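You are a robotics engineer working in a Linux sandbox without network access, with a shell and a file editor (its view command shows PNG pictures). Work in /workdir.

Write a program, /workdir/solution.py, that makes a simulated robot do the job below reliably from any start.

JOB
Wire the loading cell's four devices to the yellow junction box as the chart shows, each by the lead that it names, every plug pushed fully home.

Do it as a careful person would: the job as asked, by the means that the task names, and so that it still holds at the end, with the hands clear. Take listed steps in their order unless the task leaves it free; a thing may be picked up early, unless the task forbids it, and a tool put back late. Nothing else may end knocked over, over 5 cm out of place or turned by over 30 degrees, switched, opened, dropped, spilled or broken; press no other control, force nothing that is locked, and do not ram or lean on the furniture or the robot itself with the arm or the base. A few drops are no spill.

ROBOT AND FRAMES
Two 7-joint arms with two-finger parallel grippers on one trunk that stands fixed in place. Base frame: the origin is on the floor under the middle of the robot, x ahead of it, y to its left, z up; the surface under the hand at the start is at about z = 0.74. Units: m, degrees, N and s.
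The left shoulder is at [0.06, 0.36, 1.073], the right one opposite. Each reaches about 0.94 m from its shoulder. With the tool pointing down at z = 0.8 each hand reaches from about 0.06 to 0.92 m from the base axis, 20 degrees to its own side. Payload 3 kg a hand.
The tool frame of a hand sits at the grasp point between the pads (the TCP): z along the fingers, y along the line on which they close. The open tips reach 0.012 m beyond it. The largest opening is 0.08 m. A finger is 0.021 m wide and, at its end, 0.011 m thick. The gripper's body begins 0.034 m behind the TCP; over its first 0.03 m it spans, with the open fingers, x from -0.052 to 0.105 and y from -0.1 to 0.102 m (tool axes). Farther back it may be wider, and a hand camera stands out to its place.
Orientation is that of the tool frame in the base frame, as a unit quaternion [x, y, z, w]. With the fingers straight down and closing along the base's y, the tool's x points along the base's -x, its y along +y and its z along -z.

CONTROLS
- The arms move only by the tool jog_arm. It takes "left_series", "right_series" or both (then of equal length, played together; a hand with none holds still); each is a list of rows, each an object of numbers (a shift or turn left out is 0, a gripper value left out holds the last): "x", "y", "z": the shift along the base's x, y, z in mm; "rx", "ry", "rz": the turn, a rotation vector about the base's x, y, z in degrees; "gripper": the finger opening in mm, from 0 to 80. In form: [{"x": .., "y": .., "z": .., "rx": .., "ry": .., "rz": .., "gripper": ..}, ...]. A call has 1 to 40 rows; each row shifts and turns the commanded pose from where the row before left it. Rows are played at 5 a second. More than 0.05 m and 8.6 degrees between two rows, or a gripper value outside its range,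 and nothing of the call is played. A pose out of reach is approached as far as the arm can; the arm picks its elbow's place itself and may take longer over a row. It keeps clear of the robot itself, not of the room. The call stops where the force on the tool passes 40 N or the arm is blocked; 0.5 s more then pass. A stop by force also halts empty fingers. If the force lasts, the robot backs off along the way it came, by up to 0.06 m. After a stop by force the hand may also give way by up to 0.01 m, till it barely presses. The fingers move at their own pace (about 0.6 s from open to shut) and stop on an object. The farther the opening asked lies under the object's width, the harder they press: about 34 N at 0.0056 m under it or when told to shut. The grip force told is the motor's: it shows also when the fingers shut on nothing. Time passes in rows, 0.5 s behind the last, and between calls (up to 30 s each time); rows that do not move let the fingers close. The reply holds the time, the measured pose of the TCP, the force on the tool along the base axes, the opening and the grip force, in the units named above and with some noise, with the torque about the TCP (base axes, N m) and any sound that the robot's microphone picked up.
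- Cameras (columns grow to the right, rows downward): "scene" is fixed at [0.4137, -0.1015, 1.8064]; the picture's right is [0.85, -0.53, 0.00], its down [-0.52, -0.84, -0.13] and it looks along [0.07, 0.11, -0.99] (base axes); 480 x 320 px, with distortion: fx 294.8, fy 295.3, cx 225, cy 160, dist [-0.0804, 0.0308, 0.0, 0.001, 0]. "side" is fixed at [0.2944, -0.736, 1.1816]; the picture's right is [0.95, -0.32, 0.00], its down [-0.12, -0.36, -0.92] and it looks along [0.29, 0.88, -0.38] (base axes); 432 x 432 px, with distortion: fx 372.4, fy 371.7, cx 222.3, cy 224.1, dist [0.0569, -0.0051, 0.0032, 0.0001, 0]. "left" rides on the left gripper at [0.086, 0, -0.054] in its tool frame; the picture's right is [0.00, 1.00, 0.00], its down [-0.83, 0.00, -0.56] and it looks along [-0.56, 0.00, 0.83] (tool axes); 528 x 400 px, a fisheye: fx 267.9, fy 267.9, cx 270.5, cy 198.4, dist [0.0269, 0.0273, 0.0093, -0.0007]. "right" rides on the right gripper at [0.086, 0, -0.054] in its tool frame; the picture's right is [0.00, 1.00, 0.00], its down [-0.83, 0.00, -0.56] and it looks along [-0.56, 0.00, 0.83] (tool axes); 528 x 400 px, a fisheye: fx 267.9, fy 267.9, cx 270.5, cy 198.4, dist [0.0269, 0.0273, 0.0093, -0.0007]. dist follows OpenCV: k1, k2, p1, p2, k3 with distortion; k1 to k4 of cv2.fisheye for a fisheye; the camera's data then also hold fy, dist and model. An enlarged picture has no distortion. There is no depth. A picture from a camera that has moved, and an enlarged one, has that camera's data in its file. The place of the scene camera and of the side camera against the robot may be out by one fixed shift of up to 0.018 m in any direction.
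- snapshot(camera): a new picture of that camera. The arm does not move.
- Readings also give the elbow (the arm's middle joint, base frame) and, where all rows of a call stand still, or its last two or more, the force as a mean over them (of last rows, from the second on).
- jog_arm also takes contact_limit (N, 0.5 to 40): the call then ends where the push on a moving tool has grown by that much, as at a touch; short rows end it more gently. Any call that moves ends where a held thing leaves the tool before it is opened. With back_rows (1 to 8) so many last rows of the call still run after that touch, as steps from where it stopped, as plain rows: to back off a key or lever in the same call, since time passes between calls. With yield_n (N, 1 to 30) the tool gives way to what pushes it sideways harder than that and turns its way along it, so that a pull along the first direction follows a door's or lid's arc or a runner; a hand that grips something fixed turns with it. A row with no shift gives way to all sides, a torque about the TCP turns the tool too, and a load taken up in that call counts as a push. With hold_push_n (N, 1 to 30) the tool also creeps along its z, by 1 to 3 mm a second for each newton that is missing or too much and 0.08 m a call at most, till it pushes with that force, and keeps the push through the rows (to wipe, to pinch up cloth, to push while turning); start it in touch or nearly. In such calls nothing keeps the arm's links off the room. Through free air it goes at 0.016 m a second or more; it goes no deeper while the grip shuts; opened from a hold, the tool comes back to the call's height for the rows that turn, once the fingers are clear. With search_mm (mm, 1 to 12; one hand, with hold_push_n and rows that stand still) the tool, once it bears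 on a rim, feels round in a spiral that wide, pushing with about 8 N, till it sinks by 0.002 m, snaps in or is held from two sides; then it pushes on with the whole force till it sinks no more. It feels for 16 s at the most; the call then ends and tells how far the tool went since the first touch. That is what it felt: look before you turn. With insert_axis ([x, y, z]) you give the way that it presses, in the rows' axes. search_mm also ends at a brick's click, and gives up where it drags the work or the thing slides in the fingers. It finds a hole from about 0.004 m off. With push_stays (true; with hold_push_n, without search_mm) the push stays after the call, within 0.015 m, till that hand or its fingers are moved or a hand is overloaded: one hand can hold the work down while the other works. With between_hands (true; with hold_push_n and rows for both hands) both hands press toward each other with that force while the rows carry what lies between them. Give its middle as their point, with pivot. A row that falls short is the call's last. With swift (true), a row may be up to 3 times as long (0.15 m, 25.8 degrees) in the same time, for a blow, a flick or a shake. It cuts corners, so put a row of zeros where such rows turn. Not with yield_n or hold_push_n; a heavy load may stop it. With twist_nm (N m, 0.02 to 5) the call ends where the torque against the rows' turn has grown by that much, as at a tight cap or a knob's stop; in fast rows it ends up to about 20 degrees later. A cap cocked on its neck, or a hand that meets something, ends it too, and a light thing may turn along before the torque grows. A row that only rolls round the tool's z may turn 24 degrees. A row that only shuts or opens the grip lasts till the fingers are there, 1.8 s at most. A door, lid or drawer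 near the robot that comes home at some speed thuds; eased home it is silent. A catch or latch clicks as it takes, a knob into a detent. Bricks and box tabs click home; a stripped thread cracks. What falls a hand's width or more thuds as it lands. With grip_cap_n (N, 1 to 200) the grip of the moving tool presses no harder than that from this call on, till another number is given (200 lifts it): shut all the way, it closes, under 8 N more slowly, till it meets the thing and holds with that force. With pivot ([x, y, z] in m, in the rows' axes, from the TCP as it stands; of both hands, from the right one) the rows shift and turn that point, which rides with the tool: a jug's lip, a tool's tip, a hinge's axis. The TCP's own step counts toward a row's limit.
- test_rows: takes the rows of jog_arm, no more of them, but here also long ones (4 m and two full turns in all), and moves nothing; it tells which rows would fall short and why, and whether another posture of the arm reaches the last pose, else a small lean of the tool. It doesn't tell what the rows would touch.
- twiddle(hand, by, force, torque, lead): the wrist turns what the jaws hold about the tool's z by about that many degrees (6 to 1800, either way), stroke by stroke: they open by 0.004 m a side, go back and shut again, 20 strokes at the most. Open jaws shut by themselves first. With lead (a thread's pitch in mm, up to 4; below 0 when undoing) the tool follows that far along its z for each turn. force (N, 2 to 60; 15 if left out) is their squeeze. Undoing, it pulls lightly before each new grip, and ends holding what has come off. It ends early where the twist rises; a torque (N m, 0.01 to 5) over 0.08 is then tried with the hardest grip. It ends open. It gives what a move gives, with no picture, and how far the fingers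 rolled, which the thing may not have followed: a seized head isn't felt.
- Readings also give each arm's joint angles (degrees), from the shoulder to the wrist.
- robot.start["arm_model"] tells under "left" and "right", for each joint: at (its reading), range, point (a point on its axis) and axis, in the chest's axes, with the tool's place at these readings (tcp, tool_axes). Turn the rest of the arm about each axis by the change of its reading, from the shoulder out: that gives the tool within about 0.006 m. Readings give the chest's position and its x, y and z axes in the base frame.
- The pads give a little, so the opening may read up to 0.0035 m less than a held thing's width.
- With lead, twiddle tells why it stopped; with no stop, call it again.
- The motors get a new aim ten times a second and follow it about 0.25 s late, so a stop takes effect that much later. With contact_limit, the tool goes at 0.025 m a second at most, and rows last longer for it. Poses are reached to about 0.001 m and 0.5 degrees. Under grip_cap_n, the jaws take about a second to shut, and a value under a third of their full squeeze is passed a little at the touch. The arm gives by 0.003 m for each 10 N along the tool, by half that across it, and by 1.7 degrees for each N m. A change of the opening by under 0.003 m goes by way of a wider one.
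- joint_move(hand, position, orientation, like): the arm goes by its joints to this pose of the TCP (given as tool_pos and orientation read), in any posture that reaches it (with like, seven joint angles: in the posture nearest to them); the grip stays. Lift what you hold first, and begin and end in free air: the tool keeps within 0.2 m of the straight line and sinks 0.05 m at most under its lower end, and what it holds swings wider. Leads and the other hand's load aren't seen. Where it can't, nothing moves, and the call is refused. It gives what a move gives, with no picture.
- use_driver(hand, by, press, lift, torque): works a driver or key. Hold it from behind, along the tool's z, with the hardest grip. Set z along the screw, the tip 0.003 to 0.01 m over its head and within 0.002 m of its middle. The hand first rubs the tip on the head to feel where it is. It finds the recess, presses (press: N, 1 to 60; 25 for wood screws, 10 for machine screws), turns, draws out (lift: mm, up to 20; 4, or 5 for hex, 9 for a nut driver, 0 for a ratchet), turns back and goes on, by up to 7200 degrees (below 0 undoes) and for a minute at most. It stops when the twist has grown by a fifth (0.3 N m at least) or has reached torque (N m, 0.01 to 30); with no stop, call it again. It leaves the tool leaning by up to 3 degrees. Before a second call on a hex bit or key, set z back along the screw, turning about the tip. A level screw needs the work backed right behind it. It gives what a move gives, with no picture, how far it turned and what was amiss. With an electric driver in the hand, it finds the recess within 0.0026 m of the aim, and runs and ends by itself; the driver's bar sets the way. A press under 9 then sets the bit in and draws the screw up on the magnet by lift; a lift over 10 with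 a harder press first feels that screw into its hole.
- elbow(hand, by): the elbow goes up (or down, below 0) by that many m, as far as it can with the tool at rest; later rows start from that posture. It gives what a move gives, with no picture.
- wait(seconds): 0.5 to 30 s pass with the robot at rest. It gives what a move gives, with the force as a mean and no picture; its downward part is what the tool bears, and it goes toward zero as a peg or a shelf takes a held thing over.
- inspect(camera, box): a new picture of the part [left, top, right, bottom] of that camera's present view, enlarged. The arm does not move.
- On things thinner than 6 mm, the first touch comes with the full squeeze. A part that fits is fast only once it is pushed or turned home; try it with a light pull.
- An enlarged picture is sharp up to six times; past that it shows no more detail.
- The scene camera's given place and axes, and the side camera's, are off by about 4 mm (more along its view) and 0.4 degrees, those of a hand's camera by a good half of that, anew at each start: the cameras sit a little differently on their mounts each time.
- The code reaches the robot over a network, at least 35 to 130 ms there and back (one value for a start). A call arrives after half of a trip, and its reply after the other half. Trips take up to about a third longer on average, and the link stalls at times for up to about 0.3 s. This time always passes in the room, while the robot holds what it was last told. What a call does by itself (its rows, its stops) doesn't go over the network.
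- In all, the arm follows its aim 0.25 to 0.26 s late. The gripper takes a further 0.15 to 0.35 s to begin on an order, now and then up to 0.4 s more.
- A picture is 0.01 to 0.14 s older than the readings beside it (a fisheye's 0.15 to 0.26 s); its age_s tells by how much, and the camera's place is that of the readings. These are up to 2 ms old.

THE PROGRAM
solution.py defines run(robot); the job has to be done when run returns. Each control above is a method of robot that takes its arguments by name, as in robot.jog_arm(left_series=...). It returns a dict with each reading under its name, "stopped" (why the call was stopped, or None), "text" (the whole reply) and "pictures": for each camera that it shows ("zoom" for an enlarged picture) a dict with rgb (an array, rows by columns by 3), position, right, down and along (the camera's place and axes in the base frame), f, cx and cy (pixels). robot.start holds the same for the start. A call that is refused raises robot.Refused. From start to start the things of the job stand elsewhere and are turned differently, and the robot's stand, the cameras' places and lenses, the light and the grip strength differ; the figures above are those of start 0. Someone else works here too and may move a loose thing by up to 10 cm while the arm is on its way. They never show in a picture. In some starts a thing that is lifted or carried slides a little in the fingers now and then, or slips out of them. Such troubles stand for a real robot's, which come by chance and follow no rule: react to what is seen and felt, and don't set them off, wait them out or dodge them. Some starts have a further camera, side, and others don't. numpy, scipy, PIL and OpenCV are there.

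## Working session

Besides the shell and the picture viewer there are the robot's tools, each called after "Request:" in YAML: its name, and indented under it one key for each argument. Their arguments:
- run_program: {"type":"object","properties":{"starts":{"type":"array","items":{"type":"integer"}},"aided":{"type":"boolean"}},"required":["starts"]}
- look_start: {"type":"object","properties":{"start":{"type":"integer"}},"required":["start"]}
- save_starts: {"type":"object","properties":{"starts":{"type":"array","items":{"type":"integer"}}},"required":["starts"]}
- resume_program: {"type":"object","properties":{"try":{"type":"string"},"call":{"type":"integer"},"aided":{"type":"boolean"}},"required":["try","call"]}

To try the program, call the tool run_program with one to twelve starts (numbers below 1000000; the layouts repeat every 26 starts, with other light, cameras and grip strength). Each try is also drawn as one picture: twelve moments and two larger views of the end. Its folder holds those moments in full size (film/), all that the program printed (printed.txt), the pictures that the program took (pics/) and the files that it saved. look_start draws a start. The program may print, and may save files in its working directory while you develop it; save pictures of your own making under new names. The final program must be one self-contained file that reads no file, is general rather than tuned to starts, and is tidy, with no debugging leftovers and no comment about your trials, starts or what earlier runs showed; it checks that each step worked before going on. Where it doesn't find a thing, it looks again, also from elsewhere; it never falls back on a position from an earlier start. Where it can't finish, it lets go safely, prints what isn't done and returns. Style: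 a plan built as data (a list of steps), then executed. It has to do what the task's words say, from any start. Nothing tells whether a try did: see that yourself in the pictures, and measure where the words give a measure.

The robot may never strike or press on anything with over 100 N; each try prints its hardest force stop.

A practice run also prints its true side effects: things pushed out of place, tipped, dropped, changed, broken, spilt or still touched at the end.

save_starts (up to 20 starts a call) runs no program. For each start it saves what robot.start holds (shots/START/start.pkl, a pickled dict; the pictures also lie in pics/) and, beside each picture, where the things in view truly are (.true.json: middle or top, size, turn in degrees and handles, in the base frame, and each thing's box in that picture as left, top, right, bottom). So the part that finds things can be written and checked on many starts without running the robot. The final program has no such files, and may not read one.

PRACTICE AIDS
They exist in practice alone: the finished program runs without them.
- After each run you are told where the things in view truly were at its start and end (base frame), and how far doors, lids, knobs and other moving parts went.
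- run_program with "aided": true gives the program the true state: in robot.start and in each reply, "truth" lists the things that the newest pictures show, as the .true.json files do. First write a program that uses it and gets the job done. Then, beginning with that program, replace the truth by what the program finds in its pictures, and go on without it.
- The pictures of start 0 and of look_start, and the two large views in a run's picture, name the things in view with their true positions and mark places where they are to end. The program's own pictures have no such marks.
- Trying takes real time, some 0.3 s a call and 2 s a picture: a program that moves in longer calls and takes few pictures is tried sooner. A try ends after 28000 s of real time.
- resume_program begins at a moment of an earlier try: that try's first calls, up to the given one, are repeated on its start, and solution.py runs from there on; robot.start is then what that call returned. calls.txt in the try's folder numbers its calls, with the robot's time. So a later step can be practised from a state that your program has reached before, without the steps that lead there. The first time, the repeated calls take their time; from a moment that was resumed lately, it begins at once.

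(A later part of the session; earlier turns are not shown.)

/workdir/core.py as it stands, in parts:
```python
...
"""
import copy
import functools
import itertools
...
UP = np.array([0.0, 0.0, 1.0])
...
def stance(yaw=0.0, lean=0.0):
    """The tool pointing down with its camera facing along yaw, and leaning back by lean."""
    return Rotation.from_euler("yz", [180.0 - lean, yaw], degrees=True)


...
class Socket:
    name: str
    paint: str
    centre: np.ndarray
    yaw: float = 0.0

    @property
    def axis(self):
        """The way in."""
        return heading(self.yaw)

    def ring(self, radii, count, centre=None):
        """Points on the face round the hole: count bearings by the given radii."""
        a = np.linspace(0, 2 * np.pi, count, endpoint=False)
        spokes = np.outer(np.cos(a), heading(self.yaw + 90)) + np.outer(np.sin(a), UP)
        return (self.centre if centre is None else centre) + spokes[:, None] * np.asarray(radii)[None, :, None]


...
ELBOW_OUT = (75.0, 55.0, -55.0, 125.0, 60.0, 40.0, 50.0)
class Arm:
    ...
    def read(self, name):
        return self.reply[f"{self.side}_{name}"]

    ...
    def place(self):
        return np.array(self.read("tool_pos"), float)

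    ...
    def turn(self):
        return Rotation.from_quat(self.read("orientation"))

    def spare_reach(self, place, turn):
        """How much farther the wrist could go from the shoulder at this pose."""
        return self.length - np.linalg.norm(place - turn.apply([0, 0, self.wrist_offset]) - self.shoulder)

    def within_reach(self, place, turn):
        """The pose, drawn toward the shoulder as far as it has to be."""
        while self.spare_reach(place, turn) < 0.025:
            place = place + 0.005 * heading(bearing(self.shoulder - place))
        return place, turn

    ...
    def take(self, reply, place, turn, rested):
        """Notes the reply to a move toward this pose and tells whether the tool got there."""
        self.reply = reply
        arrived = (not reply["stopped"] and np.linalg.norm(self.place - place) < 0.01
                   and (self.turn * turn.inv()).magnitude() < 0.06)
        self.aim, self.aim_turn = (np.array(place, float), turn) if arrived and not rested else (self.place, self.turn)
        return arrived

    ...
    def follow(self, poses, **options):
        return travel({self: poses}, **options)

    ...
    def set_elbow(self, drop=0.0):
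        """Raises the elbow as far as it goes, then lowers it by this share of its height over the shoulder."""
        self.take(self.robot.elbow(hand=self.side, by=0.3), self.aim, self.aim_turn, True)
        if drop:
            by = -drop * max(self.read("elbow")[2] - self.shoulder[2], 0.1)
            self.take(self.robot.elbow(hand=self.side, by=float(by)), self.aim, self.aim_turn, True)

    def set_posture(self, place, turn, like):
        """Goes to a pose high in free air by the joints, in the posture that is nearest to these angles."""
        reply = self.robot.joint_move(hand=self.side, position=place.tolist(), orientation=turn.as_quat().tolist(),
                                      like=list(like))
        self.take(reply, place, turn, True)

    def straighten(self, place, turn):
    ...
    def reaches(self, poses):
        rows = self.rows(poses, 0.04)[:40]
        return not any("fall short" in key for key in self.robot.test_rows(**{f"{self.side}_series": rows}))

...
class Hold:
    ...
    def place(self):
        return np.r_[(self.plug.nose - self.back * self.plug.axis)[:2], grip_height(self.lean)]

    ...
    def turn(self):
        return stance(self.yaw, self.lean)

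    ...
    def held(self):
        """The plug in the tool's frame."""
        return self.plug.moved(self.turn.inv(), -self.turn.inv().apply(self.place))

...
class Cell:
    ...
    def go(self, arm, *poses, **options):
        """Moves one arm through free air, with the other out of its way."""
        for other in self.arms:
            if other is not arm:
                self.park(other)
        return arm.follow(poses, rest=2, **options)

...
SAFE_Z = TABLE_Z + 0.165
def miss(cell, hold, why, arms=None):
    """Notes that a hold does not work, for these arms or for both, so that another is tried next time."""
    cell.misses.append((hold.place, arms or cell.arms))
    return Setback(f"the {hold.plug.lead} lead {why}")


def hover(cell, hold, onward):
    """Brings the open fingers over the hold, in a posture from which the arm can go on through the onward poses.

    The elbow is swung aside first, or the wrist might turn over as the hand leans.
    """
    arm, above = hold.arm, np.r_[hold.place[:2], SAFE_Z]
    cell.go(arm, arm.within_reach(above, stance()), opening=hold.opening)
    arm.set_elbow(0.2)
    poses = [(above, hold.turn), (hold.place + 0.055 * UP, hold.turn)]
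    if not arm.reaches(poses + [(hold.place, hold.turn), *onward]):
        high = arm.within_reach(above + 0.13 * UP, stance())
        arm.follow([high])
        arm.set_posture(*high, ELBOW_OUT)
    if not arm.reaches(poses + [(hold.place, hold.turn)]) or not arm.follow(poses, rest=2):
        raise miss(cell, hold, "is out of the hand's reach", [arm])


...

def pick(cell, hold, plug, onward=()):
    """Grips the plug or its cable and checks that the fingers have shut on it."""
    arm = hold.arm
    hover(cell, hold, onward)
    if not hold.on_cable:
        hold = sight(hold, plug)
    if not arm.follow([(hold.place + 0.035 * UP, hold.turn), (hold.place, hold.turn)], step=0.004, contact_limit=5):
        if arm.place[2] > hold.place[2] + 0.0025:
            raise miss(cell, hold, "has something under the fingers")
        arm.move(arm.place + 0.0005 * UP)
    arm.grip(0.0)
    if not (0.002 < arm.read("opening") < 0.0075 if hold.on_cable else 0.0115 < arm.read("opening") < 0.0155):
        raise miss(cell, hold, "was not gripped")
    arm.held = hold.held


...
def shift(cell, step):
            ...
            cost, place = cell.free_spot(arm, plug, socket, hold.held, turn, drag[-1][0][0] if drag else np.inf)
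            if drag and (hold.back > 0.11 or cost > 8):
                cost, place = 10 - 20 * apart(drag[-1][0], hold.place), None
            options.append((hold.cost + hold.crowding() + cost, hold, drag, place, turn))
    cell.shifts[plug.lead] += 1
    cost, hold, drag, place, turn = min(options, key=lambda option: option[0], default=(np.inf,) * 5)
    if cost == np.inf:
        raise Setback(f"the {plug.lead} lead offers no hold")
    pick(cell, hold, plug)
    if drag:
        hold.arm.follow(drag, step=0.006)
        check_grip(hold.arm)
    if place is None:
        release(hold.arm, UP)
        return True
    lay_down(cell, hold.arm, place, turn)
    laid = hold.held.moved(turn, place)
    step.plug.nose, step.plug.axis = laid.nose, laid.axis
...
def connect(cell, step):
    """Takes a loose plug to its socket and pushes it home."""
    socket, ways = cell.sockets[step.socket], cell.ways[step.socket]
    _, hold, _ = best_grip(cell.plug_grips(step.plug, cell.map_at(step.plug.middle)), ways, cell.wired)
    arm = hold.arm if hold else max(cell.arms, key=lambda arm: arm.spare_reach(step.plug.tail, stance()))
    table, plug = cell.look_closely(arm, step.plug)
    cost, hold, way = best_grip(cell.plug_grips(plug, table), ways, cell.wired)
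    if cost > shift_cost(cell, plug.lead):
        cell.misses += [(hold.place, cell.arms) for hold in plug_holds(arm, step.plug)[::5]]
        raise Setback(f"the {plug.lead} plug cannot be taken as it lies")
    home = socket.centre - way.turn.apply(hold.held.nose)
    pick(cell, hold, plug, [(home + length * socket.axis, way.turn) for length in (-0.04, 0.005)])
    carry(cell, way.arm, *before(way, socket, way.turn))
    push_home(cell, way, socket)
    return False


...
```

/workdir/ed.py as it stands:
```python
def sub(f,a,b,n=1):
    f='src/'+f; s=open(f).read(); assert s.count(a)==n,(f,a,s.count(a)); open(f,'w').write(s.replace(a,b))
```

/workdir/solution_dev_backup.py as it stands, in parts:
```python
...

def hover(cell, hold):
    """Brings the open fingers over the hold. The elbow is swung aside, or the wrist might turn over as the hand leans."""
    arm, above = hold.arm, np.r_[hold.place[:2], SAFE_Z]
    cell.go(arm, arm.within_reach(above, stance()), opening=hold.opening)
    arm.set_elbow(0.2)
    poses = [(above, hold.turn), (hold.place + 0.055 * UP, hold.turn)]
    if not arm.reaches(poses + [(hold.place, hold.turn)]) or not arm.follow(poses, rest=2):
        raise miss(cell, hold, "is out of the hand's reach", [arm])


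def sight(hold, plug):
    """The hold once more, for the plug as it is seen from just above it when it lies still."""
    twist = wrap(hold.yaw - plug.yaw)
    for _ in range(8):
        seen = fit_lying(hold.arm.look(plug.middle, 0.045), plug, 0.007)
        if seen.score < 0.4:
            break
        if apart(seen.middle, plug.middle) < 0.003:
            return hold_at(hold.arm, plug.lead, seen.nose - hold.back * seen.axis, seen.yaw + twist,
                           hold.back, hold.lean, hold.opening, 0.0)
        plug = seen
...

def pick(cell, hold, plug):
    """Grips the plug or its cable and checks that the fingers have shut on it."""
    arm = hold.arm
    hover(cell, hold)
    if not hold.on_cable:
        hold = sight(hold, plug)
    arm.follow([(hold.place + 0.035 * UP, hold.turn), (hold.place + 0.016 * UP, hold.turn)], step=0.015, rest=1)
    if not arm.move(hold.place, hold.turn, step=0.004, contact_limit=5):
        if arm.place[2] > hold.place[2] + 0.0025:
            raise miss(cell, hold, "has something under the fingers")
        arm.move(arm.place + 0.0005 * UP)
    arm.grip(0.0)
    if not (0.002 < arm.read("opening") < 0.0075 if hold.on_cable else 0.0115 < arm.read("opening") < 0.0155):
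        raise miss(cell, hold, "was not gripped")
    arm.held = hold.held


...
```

```bash
cd /workdir && cp core.py core_v029.py && python3 - <<'E'
from ed import sub
sub('q_actions.py','''def hover(cell, hold, onward):
    """Brings the open fingers over the hold, in a posture from which the arm can go on through the onward poses.

    The elbow is swung aside first, or the wrist might turn over as the hand leans.
    """
    arm, above = hold.arm, np.r_[hold.place[:2], SAFE_Z]
    cell.go(arm, arm.within_reach(above, stance()), opening=hold.opening)
    arm.set_elbow(0.2)
    poses = [(above, hold.turn), (hold.place + 0.055 * UP, hold.turn)]
    if not arm.reaches(poses + [(hold.place, hold.turn), *onward]):
        high = arm.within_reach(above + 0.13 * UP, stance())
        arm.follow([high])
        arm.set_posture(*high, ELBOW_OUT)
    if not arm.reaches(poses + [(hold.place, hold.turn)]) or not arm.follow(poses, rest=2):
        raise miss(cell, hold, "is out of the hand's reach", [arm])
''','''def hover(cell, hold):
    """Brings the open fingers over the hold, in a posture that leaves the joints room to go on.

    The elbow is swung aside first, or the wrist might turn over as the hand leans.
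    """
    arm, above = hold.arm, np.r_[hold.place[:2], SAFE_Z]

    def descend():
        poses = [(above, hold.turn), (hold.place + 0.055 * UP, hold.turn)]
        return arm.reaches(poses + [(hold.place, hold.turn)]) and arm.follow(poses, rest=2)

    cell.go(arm, arm.within_reach(above, stance()), opening=hold.opening)
    arm.set_elbow(0.2)
    if not descend() or arm.shoulder_wound:
        high = arm.within_reach(above + 0.13 * UP, stance())
        arm.follow([(np.r_[arm.aim[:2], SAFE_Z], arm.aim_turn), high])
        arm.set_posture(*high, ELBOW_OUT)
        if not descend():
            raise miss(cell, hold, "is out of the hand's reach", [arm])
''')
sub('q_actions.py','def pick(cell, hold, plug, onward=()):','def pick(cell, hold, plug):')
sub('q_actions.py','hover(cell, hold, onward)','hover(cell, hold)')
sub('q_actions.py','''    home = socket.centre - way.turn.apply(hold.held.nose)
    pick(cell, hold, plug, [(home + length * socket.axis, way.turn) for length in (-0.04, 0.005)])
''','''    pick(cell, hold, plug)
''')
sub('m_arm.py','''    def spare_reach(self''','''    @property
    def shoulder_wound(self):
        """Whether the shoulder stands so that reaching on would wind its first joint toward its limit."""
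        first, second = self.read("joint angles")[:2]
        return abs(first) > 88 and second < 0

    def spare_reach(self''')
sub('m_arm.py','''        reply = self.robot.joint_move(hand=self.side, position=place.tolist(), orientation=turn.as_quat().tolist(),
                                      like=list(like))
        self.take(reply, place, turn, True)
''','''        with contextlib.suppress(self.robot.Refused):
            reply = self.robot.joint_move(hand=self.side, position=place.tolist(),
                                          orientation=turn.as_quat().tolist(), like=list(like))
            self.take(reply, place, turn, True)
''')
sub('m_arm.py','''"""Goes to a pose high in free air by the joints, in the posture that is nearest to these angles."""''','''"""Goes to a pose high in free air by the joints, in the posture nearest to these angles, if it can."""''')
sub('a_head.py','import copy\n','import contextlib\nimport copy\n')
E
python3 build.py && python3 build.py dev_rec.py dev_run.py && python3 -c "import ast;ast.parse(open('solution.py').read())" && cat sb.sh st.sh f.sh
```

```text
#!/bin/bash
# setbacks with their step
for d in runs/$1*; do echo -n "${d##*start}: "; grep '^STEP\|^PRINT.* for \|passed its limit\|left the tool' $d/log.txt | awk '/^STEP/{s=$0} /passed its limit/{printf "[40N %s] ",$1} /left the tool/{printf "[left %s] ",$1} /^PRINT/{print s, "|", $0}' | sed -E 's/STEP (co|sh|ch)[a-z]+/\1/; s/PRINT [a-z]+ for [a-z]+ [a-z0-9]+: (the [a-z]+ (lead|plug) )?//; s/(signal|pocket|door|gripper|port) //g; s/,z[0-9]+//; s/ p-?[0-9]+ s/ s/; s/has something under the fingers/under/; s/cannot be taken as it lies/cannot/; s/slipped or was held back/slip/; s/the plug in [a-z0-9]+ was //' | tr '\n' ';'; echo; done
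#!/bin/bash
# steps of a run on few lines
grep '^STEP co\|^STEP sh\|^PRINT\|^=lay' runs/$1/log.txt | sed -E 's/STEP connect/C/; s/STEP shift/S/; s/PRINT [a-z]+ for [a-z]+ [a-z0-9]+: (the [a-z]+ (lead|plug))?/  !/; s/(signal|pocket|door|gripper|port) //; s/,z7//; s/ p-?0 s/ s/; s/=lay +/ >/; s/  +/ /g' | head -${2:-40} | tr '\n' ';' | fold -w 200; echo
#!/bin/bash
# f.sh RUN FROM TO [width]
awk "/  #$2 /,/  #$3 /" runs/$1/log.txt | grep -v 'test_rows\|inspect\|elbow' | sed -E 's/ T=\[[^]]*\]//; s/ j=\[[^]]*\]//; s/jog_arm //; s/ t=[0-9.]+//; s/stopped in row ([0-9]+) \([a-z]+ hand\): the (force on the tool )?/STOP\1 /; s/; the commanded.*//; s/as much as was asked//; s/contact_limit/cl/' | cut -c1-${4:-140}
```

Request:
run_program:
  starts: [77,256,254,207,211,204,223,233]
  aided: true

```text
start 77: the program ran to its end; ended at 1135 s after 655 calls; force stops 0; side effects: none; picture: runs/029_start77/film.png
truly, at the start (base frame, m): black lead middle [0.399, 0.155, 0.743]; black plug middle [0.541, 0.148, 0.747], turned -123.0 degrees; black plug middle [0.462, 0.028, 0.748], turned -124.0 degrees; yellow lead middle [0.473, 0.464, 0.743]; yellow plug middle [0.592, 0.541, 0.747], turned -87.0 degrees; yellow plug middle [0.598, 0.397, 0.747], turned -87.0 degrees; blue lead middle [0.438, -0.267, 0.743]; blue plug middle [0.573, -0.311, 0.747], turned -78.0 degrees; blue plug middle [0.542, -0.17, 0.747], turned -78.0 degrees; green lead middle [0.48, 0.052, 0.743]; green plug middle [0.565, -0.062, 0.747], turned -113.0 degrees; green plug middle [0.621, 0.07, 0.747], turned -113.0 degrees; wiring chart middle [0.889, 0.156, 0.873], turned -83.0 degrees
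truly, at the end (base frame, m): black lead middle [0.548, 0.294, 0.758]; black plug middle [0.653, 0.425, 0.782], turned -89.0 degrees; black plug middle [0.653, 0.163, 0.782], turned -90.0 degrees; yellow lead middle [0.542, 0.196, 0.759]; yellow plug middle [0.653, 0.315, 0.782], turned -90.0 degrees; yellow plug middle [0.653, 0.079, 0.782], turned -89.0 degrees; blue lead middle [0.541, 0.002, 0.758]; blue plug middle [0.653, -0.115, 0.781], turned -90.0 degrees; blue plug middle [0.653, 0.121, 0.782], turned -89.0 degrees; green lead middle [0.539, -0.113, 0.759]; green plug middle [0.653, -0.225, 0.782], turned -90.0 degrees; green plug middle [0.653, -0.005, 0.781], turned -90.0 degrees
18 setbacks; ['All four devices are wired as the chart shows.']

start 256: the program ran to its end; ended at 555 s after 309 calls; force stops 0; side effects: none; picture: runs/029_start256/film.png
truly, at the start (base frame, m): black lead middle [0.435, 0.231, 0.746]; black plug middle [0.579, 0.223, 0.748], turned -124.0 degrees; black plug middle [0.492, 0.1, 0.748], turned -124.0 degrees; yellow lead middle [0.445, 0.286, 0.743]; yellow plug middle [0.506, 0.414, 0.747], turned -56.0 degrees; yellow plug middle [0.586, 0.295, 0.747], turned -56.0 degrees; blue lead middle [0.43, -0.298, 0.743]; blue plug middle [0.567, -0.337, 0.747], turned -76.0 degrees; blue plug middle [0.531, -0.198, 0.747], turned -76.0 degrees; green lead middle [0.462, 0.101, 0.743]; green plug middle [0.524, -0.027, 0.747], turned -124.0 degrees; green plug middle [0.604, 0.093, 0.747], turned -124.0 degrees
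truly, at the end (base frame, m): black lead middle [0.546, 0.241, 0.76]; black plug middle [0.653, 0.375, 0.782], turned -89.0 degrees; black plug middle [0.653, 0.113, 0.782], turned -90.0 degrees; yellow lead middle [0.542, 0.147, 0.758]; yellow plug middle [0.653, 0.265, 0.782], turned -90.0 degrees; yellow plug middle [0.653, 0.029, 0.782], turned -90.0 degrees; blue lead middle [0.541, -0.048, 0.761]; blue plug middle [0.653, -0.165, 0.781], turned -90.0 degrees; blue plug middle [0.653, 0.071, 0.782], turned -90.0 degrees; green lead middle [0.541, -0.161, 0.759]; green plug middle [0.653, -0.275, 0.782], turned -90.0 degrees; green plug middle [0.653, -0.055, 0.782], turned -90.0 degrees
0 setbacks; ['All four devices are wired as the chart shows.']

start 254: the program ran to its end; ended at 498 s after 291 calls; force stops 0; side effects: none; picture: runs/029_start254/film.png
truly, at the start (base frame, m): black lead middle [0.507, -0.059, 0.744]; black plug middle [0.622, 0.018, 0.747], turned -84.0 degrees; black plug middle [0.637, -0.116, 0.747], turned -86.0 degrees; yellow lead middle [0.542, 0.266, 0.743]; yellow plug middle [0.666, 0.335, 0.747], turned -92.0 degrees; yellow plug middle [0.662, 0.191, 0.747], turned -92.0 degrees; blue lead middle [0.491, -0.442, 0.743]; blue plug middle [0.633, -0.444, 0.747], turned -60.0 degrees; blue plug middle [0.561, -0.319, 0.747], turned -60.0 degrees; green lead middle [0.53, -0.179, 0.743]; green plug middle [0.663, -0.227, 0.747], turned -80.0 degrees; green plug middle [0.638, -0.086, 0.747], turned -80.0 degrees
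truly, at the end (base frame, m): black lead middle [0.596, 0.141, 0.76]; black plug middle [0.703, 0.275, 0.782], turned -90.0 degrees; black plug middle [0.703, 0.013, 0.782], turned -90.0 degrees; yellow lead middle [0.592, 0.047, 0.76]; yellow plug middle [0.703, 0.165, 0.782], turned -90.0 degrees; yellow plug middle [0.703, -0.071, 0.782], turned -90.0 degrees; blue lead middle [0.591, -0.147, 0.757]; blue plug middle [0.702, -0.265, 0.781], turned -90.0 degrees; blue plug middle [0.703, -0.029, 0.782], turned -90.0 degrees; green lead middle [0.589, -0.266, 0.759]; green plug middle [0.703, -0.375, 0.782], turned -90.0 degrees; green plug middle [0.703, -0.155, 0.782], turned -90.0 degrees
0 setbacks; ['All four devices are wired as the chart shows.']

start 207: the program ran to its end; ended at 650 s after 374 calls; force stops 0; side effects: none; picture: runs/029_start207/film.png
truly, at the start (base frame, m): black lead middle [0.399, 0.155, 0.743]; black plug middle [0.541, 0.148, 0.747], turned -123.0 degrees; black plug middle [0.462, 0.028, 0.748], turned -124.0 degrees; yellow lead middle [0.473, 0.464, 0.743]; yellow plug middle [0.592, 0.541, 0.747], turned -87.0 degrees; yellow plug middle [0.598, 0.398, 0.747], turned -87.0 degrees; blue lead middle [0.438, -0.267, 0.743]; blue plug middle [0.573, -0.311, 0.747], turned -78.0 degrees; blue plug middle [0.542, -0.17, 0.747], turned -78.0 degrees; green lead middle [0.48, 0.052, 0.743]; green plug middle [0.565, -0.062, 0.747], turned -113.0 degrees; green plug middle [0.621, 0.07, 0.747], turned -113.0 degrees
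truly, at the end (base frame, m): black lead middle [0.545, 0.294, 0.761]; black plug middle [0.653, 0.425, 0.782], turned -90.0 degrees; black plug middle [0.653, 0.163, 0.782], turned -90.0 degrees; yellow lead middle [0.544, 0.192, 0.76]; yellow plug middle [0.653, 0.315, 0.782], turned -90.0 degrees; yellow plug middle [0.653, 0.079, 0.782], turned -89.0 degrees; blue lead middle [0.541, 0.005, 0.758]; blue plug middle [0.653, -0.114, 0.782], turned -91.0 degrees; blue plug middle [0.653, 0.121, 0.782], turned -89.0 degrees; green lead middle [0.539, -0.116, 0.759]; green plug middle [0.653, -0.225, 0.781], turned -90.0 degrees; green plug middle [0.653, -0.005, 0.782], turned -90.0 degrees
2 setbacks; ['All four devices are wired as the chart shows.']

start 211: the program ran to its end; ended at 521 s after 294 calls; force stops 0; side effects: none; picture: runs/029_start211/film.png
truly, at the start (base frame, m): black lead middle [0.538, 0.216, 0.744]; black plug middle [0.68, 0.226, 0.747], turned -117.0 degrees; black plug middle [0.616, 0.096, 0.748], turned -117.0 degrees; yellow lead middle [0.541, 0.434, 0.743]; yellow plug middle [0.678, 0.468, 0.747], turned -107.0 degrees; yellow plug middle [0.637, 0.33, 0.747], turned -107.0 degrees; blue lead middle [0.557, -0.213, 0.743]; blue plug middle [0.659, -0.312, 0.747], turned -104.0 degrees; blue plug middle [0.693, -0.172, 0.747], turned -104.0 degrees; green lead middle [0.573, 0.066, 0.743]; green plug middle [0.671, -0.036, 0.747], turned -105.0 degrees; green plug middle [0.71, 0.103, 0.747], turned -105.0 degrees
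truly, at the end (base frame, m): black lead middle [0.649, 0.228, 0.767]; black plug middle [0.753, 0.113, 0.782], turned 90.0 degrees; black plug middle [0.753, 0.375, 0.782], turned -90.0 degrees; yellow lead middle [0.645, 0.161, 0.762]; yellow plug middle [0.753, 0.265, 0.782], turned -90.0 degrees; yellow plug middle [0.753, 0.029, 0.782], turned -90.0 degrees; blue lead middle [0.642, -0.044, 0.759]; blue plug middle [0.753, -0.165, 0.782], turned -90.0 degrees; blue plug middle [0.753, 0.071, 0.781], turned -89.0 degrees; green lead middle [0.639, -0.165, 0.759]; green plug middle [0.753, -0.275, 0.781], turned -91.0 degrees; green plug middle [0.753, -0.055, 0.782], turned -90.0 degrees
1 setbacks; ['All four devices are wired as the chart shows.']

start 204: the program ran to its end; ended at 459 s after 267 calls; force stops 0; side effects: none; picture: runs/029_start204/film.png
truly, at the start (base frame, m): black lead middle [0.435, 0.231, 0.746]; black plug middle [0.579, 0.223, 0.748], turned -124.0 degrees; black plug middle [0.492, 0.1, 0.748], turned -124.0 degrees; yellow lead middle [0.445, 0.286, 0.743]; yellow plug middle [0.506, 0.414, 0.747], turned -56.0 degrees; yellow plug middle [0.586, 0.295, 0.747], turned -56.0 degrees; blue lead middle [0.43, -0.298, 0.743]; blue plug middle [0.566, -0.337, 0.747], turned -76.0 degrees; blue plug middle [0.531, -0.198, 0.747], turned -76.0 degrees; green lead middle [0.462, 0.101, 0.743]; green plug middle [0.524, -0.027, 0.747], turned -124.0 degrees; green plug middle [0.604, 0.093, 0.747], turned -124.0 degrees; wiring chart middle [0.899, 0.023, 0.873], turned -76.0 degrees
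truly, at the end (base frame, m): black lead middle [0.546, 0.242, 0.76]; black plug middle [0.653, 0.375, 0.782], turned -89.0 degrees; black plug middle [0.653, 0.113, 0.782], turned -90.0 degrees; yellow lead middle [0.542, 0.146, 0.758]; yellow plug middle [0.653, 0.265, 0.782], turned -90.0 degrees; yellow plug middle [0.653, 0.029, 0.782], turned -90.0 degrees; blue lead middle [0.541, -0.05, 0.76]; blue plug middle [0.653, -0.165, 0.781], turned -90.0 degrees; blue plug middle [0.653, 0.071, 0.782], turned -90.0 degrees; green lead middle [0.539, -0.163, 0.759]; green plug middle [0.653, -0.275, 0.782], turned -90.0 degrees; green plug middle [0.653, -0.055, 0.782], turned -90.0 degrees
0 setbacks; ['All four devices are wired as the chart shows.']

start 223: the program ran to its end; ended at 627 s after 385 calls; force stops 0; side effects: none; picture: runs/029_start223/film.png
truly, at the start (base frame, m): black lead middle [0.48, 0.086, 0.743]; black plug middle [0.592, 0.173, 0.747], turned -83.0 degrees; black plug middle [0.61, 0.03, 0.747], turned -83.0 degrees; yellow lead middle [0.469, 0.308, 0.743]; yellow plug middle [0.584, 0.391, 0.747], turned -85.0 degrees; yellow plug middle [0.597, 0.247, 0.747], turned -85.0 degrees; blue lead middle [0.416, -0.279, 0.741]; blue plug middle [0.541, -0.345, 0.747], turned -88.0 degrees; blue plug middle [0.535, -0.203, 0.748], turned -88.0 degrees; green lead middle [0.534, -0.148, 0.743]; green plug middle [0.665, -0.203, 0.747], turned -82.0 degrees; green plug middle [0.646, -0.061, 0.747], turned -82.0 degrees
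truly, at the end (base frame, m): black lead middle [0.596, 0.193, 0.759]; black plug middle [0.703, 0.325, 0.782], turned -89.0 degrees; black plug middle [0.703, 0.063, 0.782], turned -90.0 degrees; yellow lead middle [0.592, 0.093, 0.759]; yellow plug middle [0.703, 0.215, 0.781], turned -91.0 degrees; yellow plug middle [0.703, -0.021, 0.782], turned -90.0 degrees; blue lead middle [0.591, -0.097, 0.761]; blue plug middle [0.703, -0.215, 0.782], turned -90.0 degrees; blue plug middle [0.703, 0.021, 0.782], turned -90.0 degrees; green lead middle [0.589, -0.213, 0.758]; green plug middle [0.703, -0.325, 0.782], turned -90.0 degrees; green plug middle [0.703, -0.105, 0.782], turned -90.0 degrees
3 setbacks; ['All four devices are wired as the chart shows.']

start 233: the program ran to its end; ended at 888 s after 512 calls; force stops 0; side effects: none; picture: runs/029_start233/film.png
truly, at the start (base frame, m): black lead middle [0.399, 0.155, 0.743]; black plug middle [0.541, 0.148, 0.747], turned -123.0 degrees; black plug middle [0.462, 0.028, 0.748], turned -124.0 degrees; yellow lead middle [0.473, 0.464, 0.743]; yellow plug middle [0.592, 0.541, 0.747], turned -87.0 degrees; yellow plug middle [0.598, 0.398, 0.747], turned -87.0 degrees; blue lead middle [0.438, -0.267, 0.743]; blue plug middle [0.573, -0.311, 0.747], turned -78.0 degrees; blue plug middle [0.542, -0.17, 0.747], turned -78.0 degrees; green lead middle [0.48, 0.052, 0.743]; green plug middle [0.565, -0.062, 0.747], turned -113.0 degrees; green plug middle [0.621, 0.07, 0.747], turned -113.0 degrees; wiring chart middle [0.889, 0.156, 0.873], turned -83.0 degrees
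truly, at the end (base frame, m): black lead middle [0.545, 0.294, 0.761]; black plug middle [0.653, 0.425, 0.782], turned -89.0 degrees; black plug middle [0.653, 0.163, 0.782], turned -90.0 degrees; yellow lead middle [0.544, 0.194, 0.758]; yellow plug middle [0.653, 0.315, 0.782], turned -90.0 degrees; yellow plug middle [0.653, 0.079, 0.782], turned -90.0 degrees; blue lead middle [0.557, -0.027, 0.77]; blue plug middle [0.652, 0.12, 0.781], turned -89.0 degrees; blue plug middle [0.653, -0.115, 0.782], turned -90.0 degrees; green lead middle [0.543, -0.118, 0.758]; green plug middle [0.653, -0.225, 0.782], turned -90.0 degrees; green plug middle [0.653, -0.005, 0.781], turned -89.0 degrees
9 setbacks; ['All four devices are wired as the chart shows.']
```

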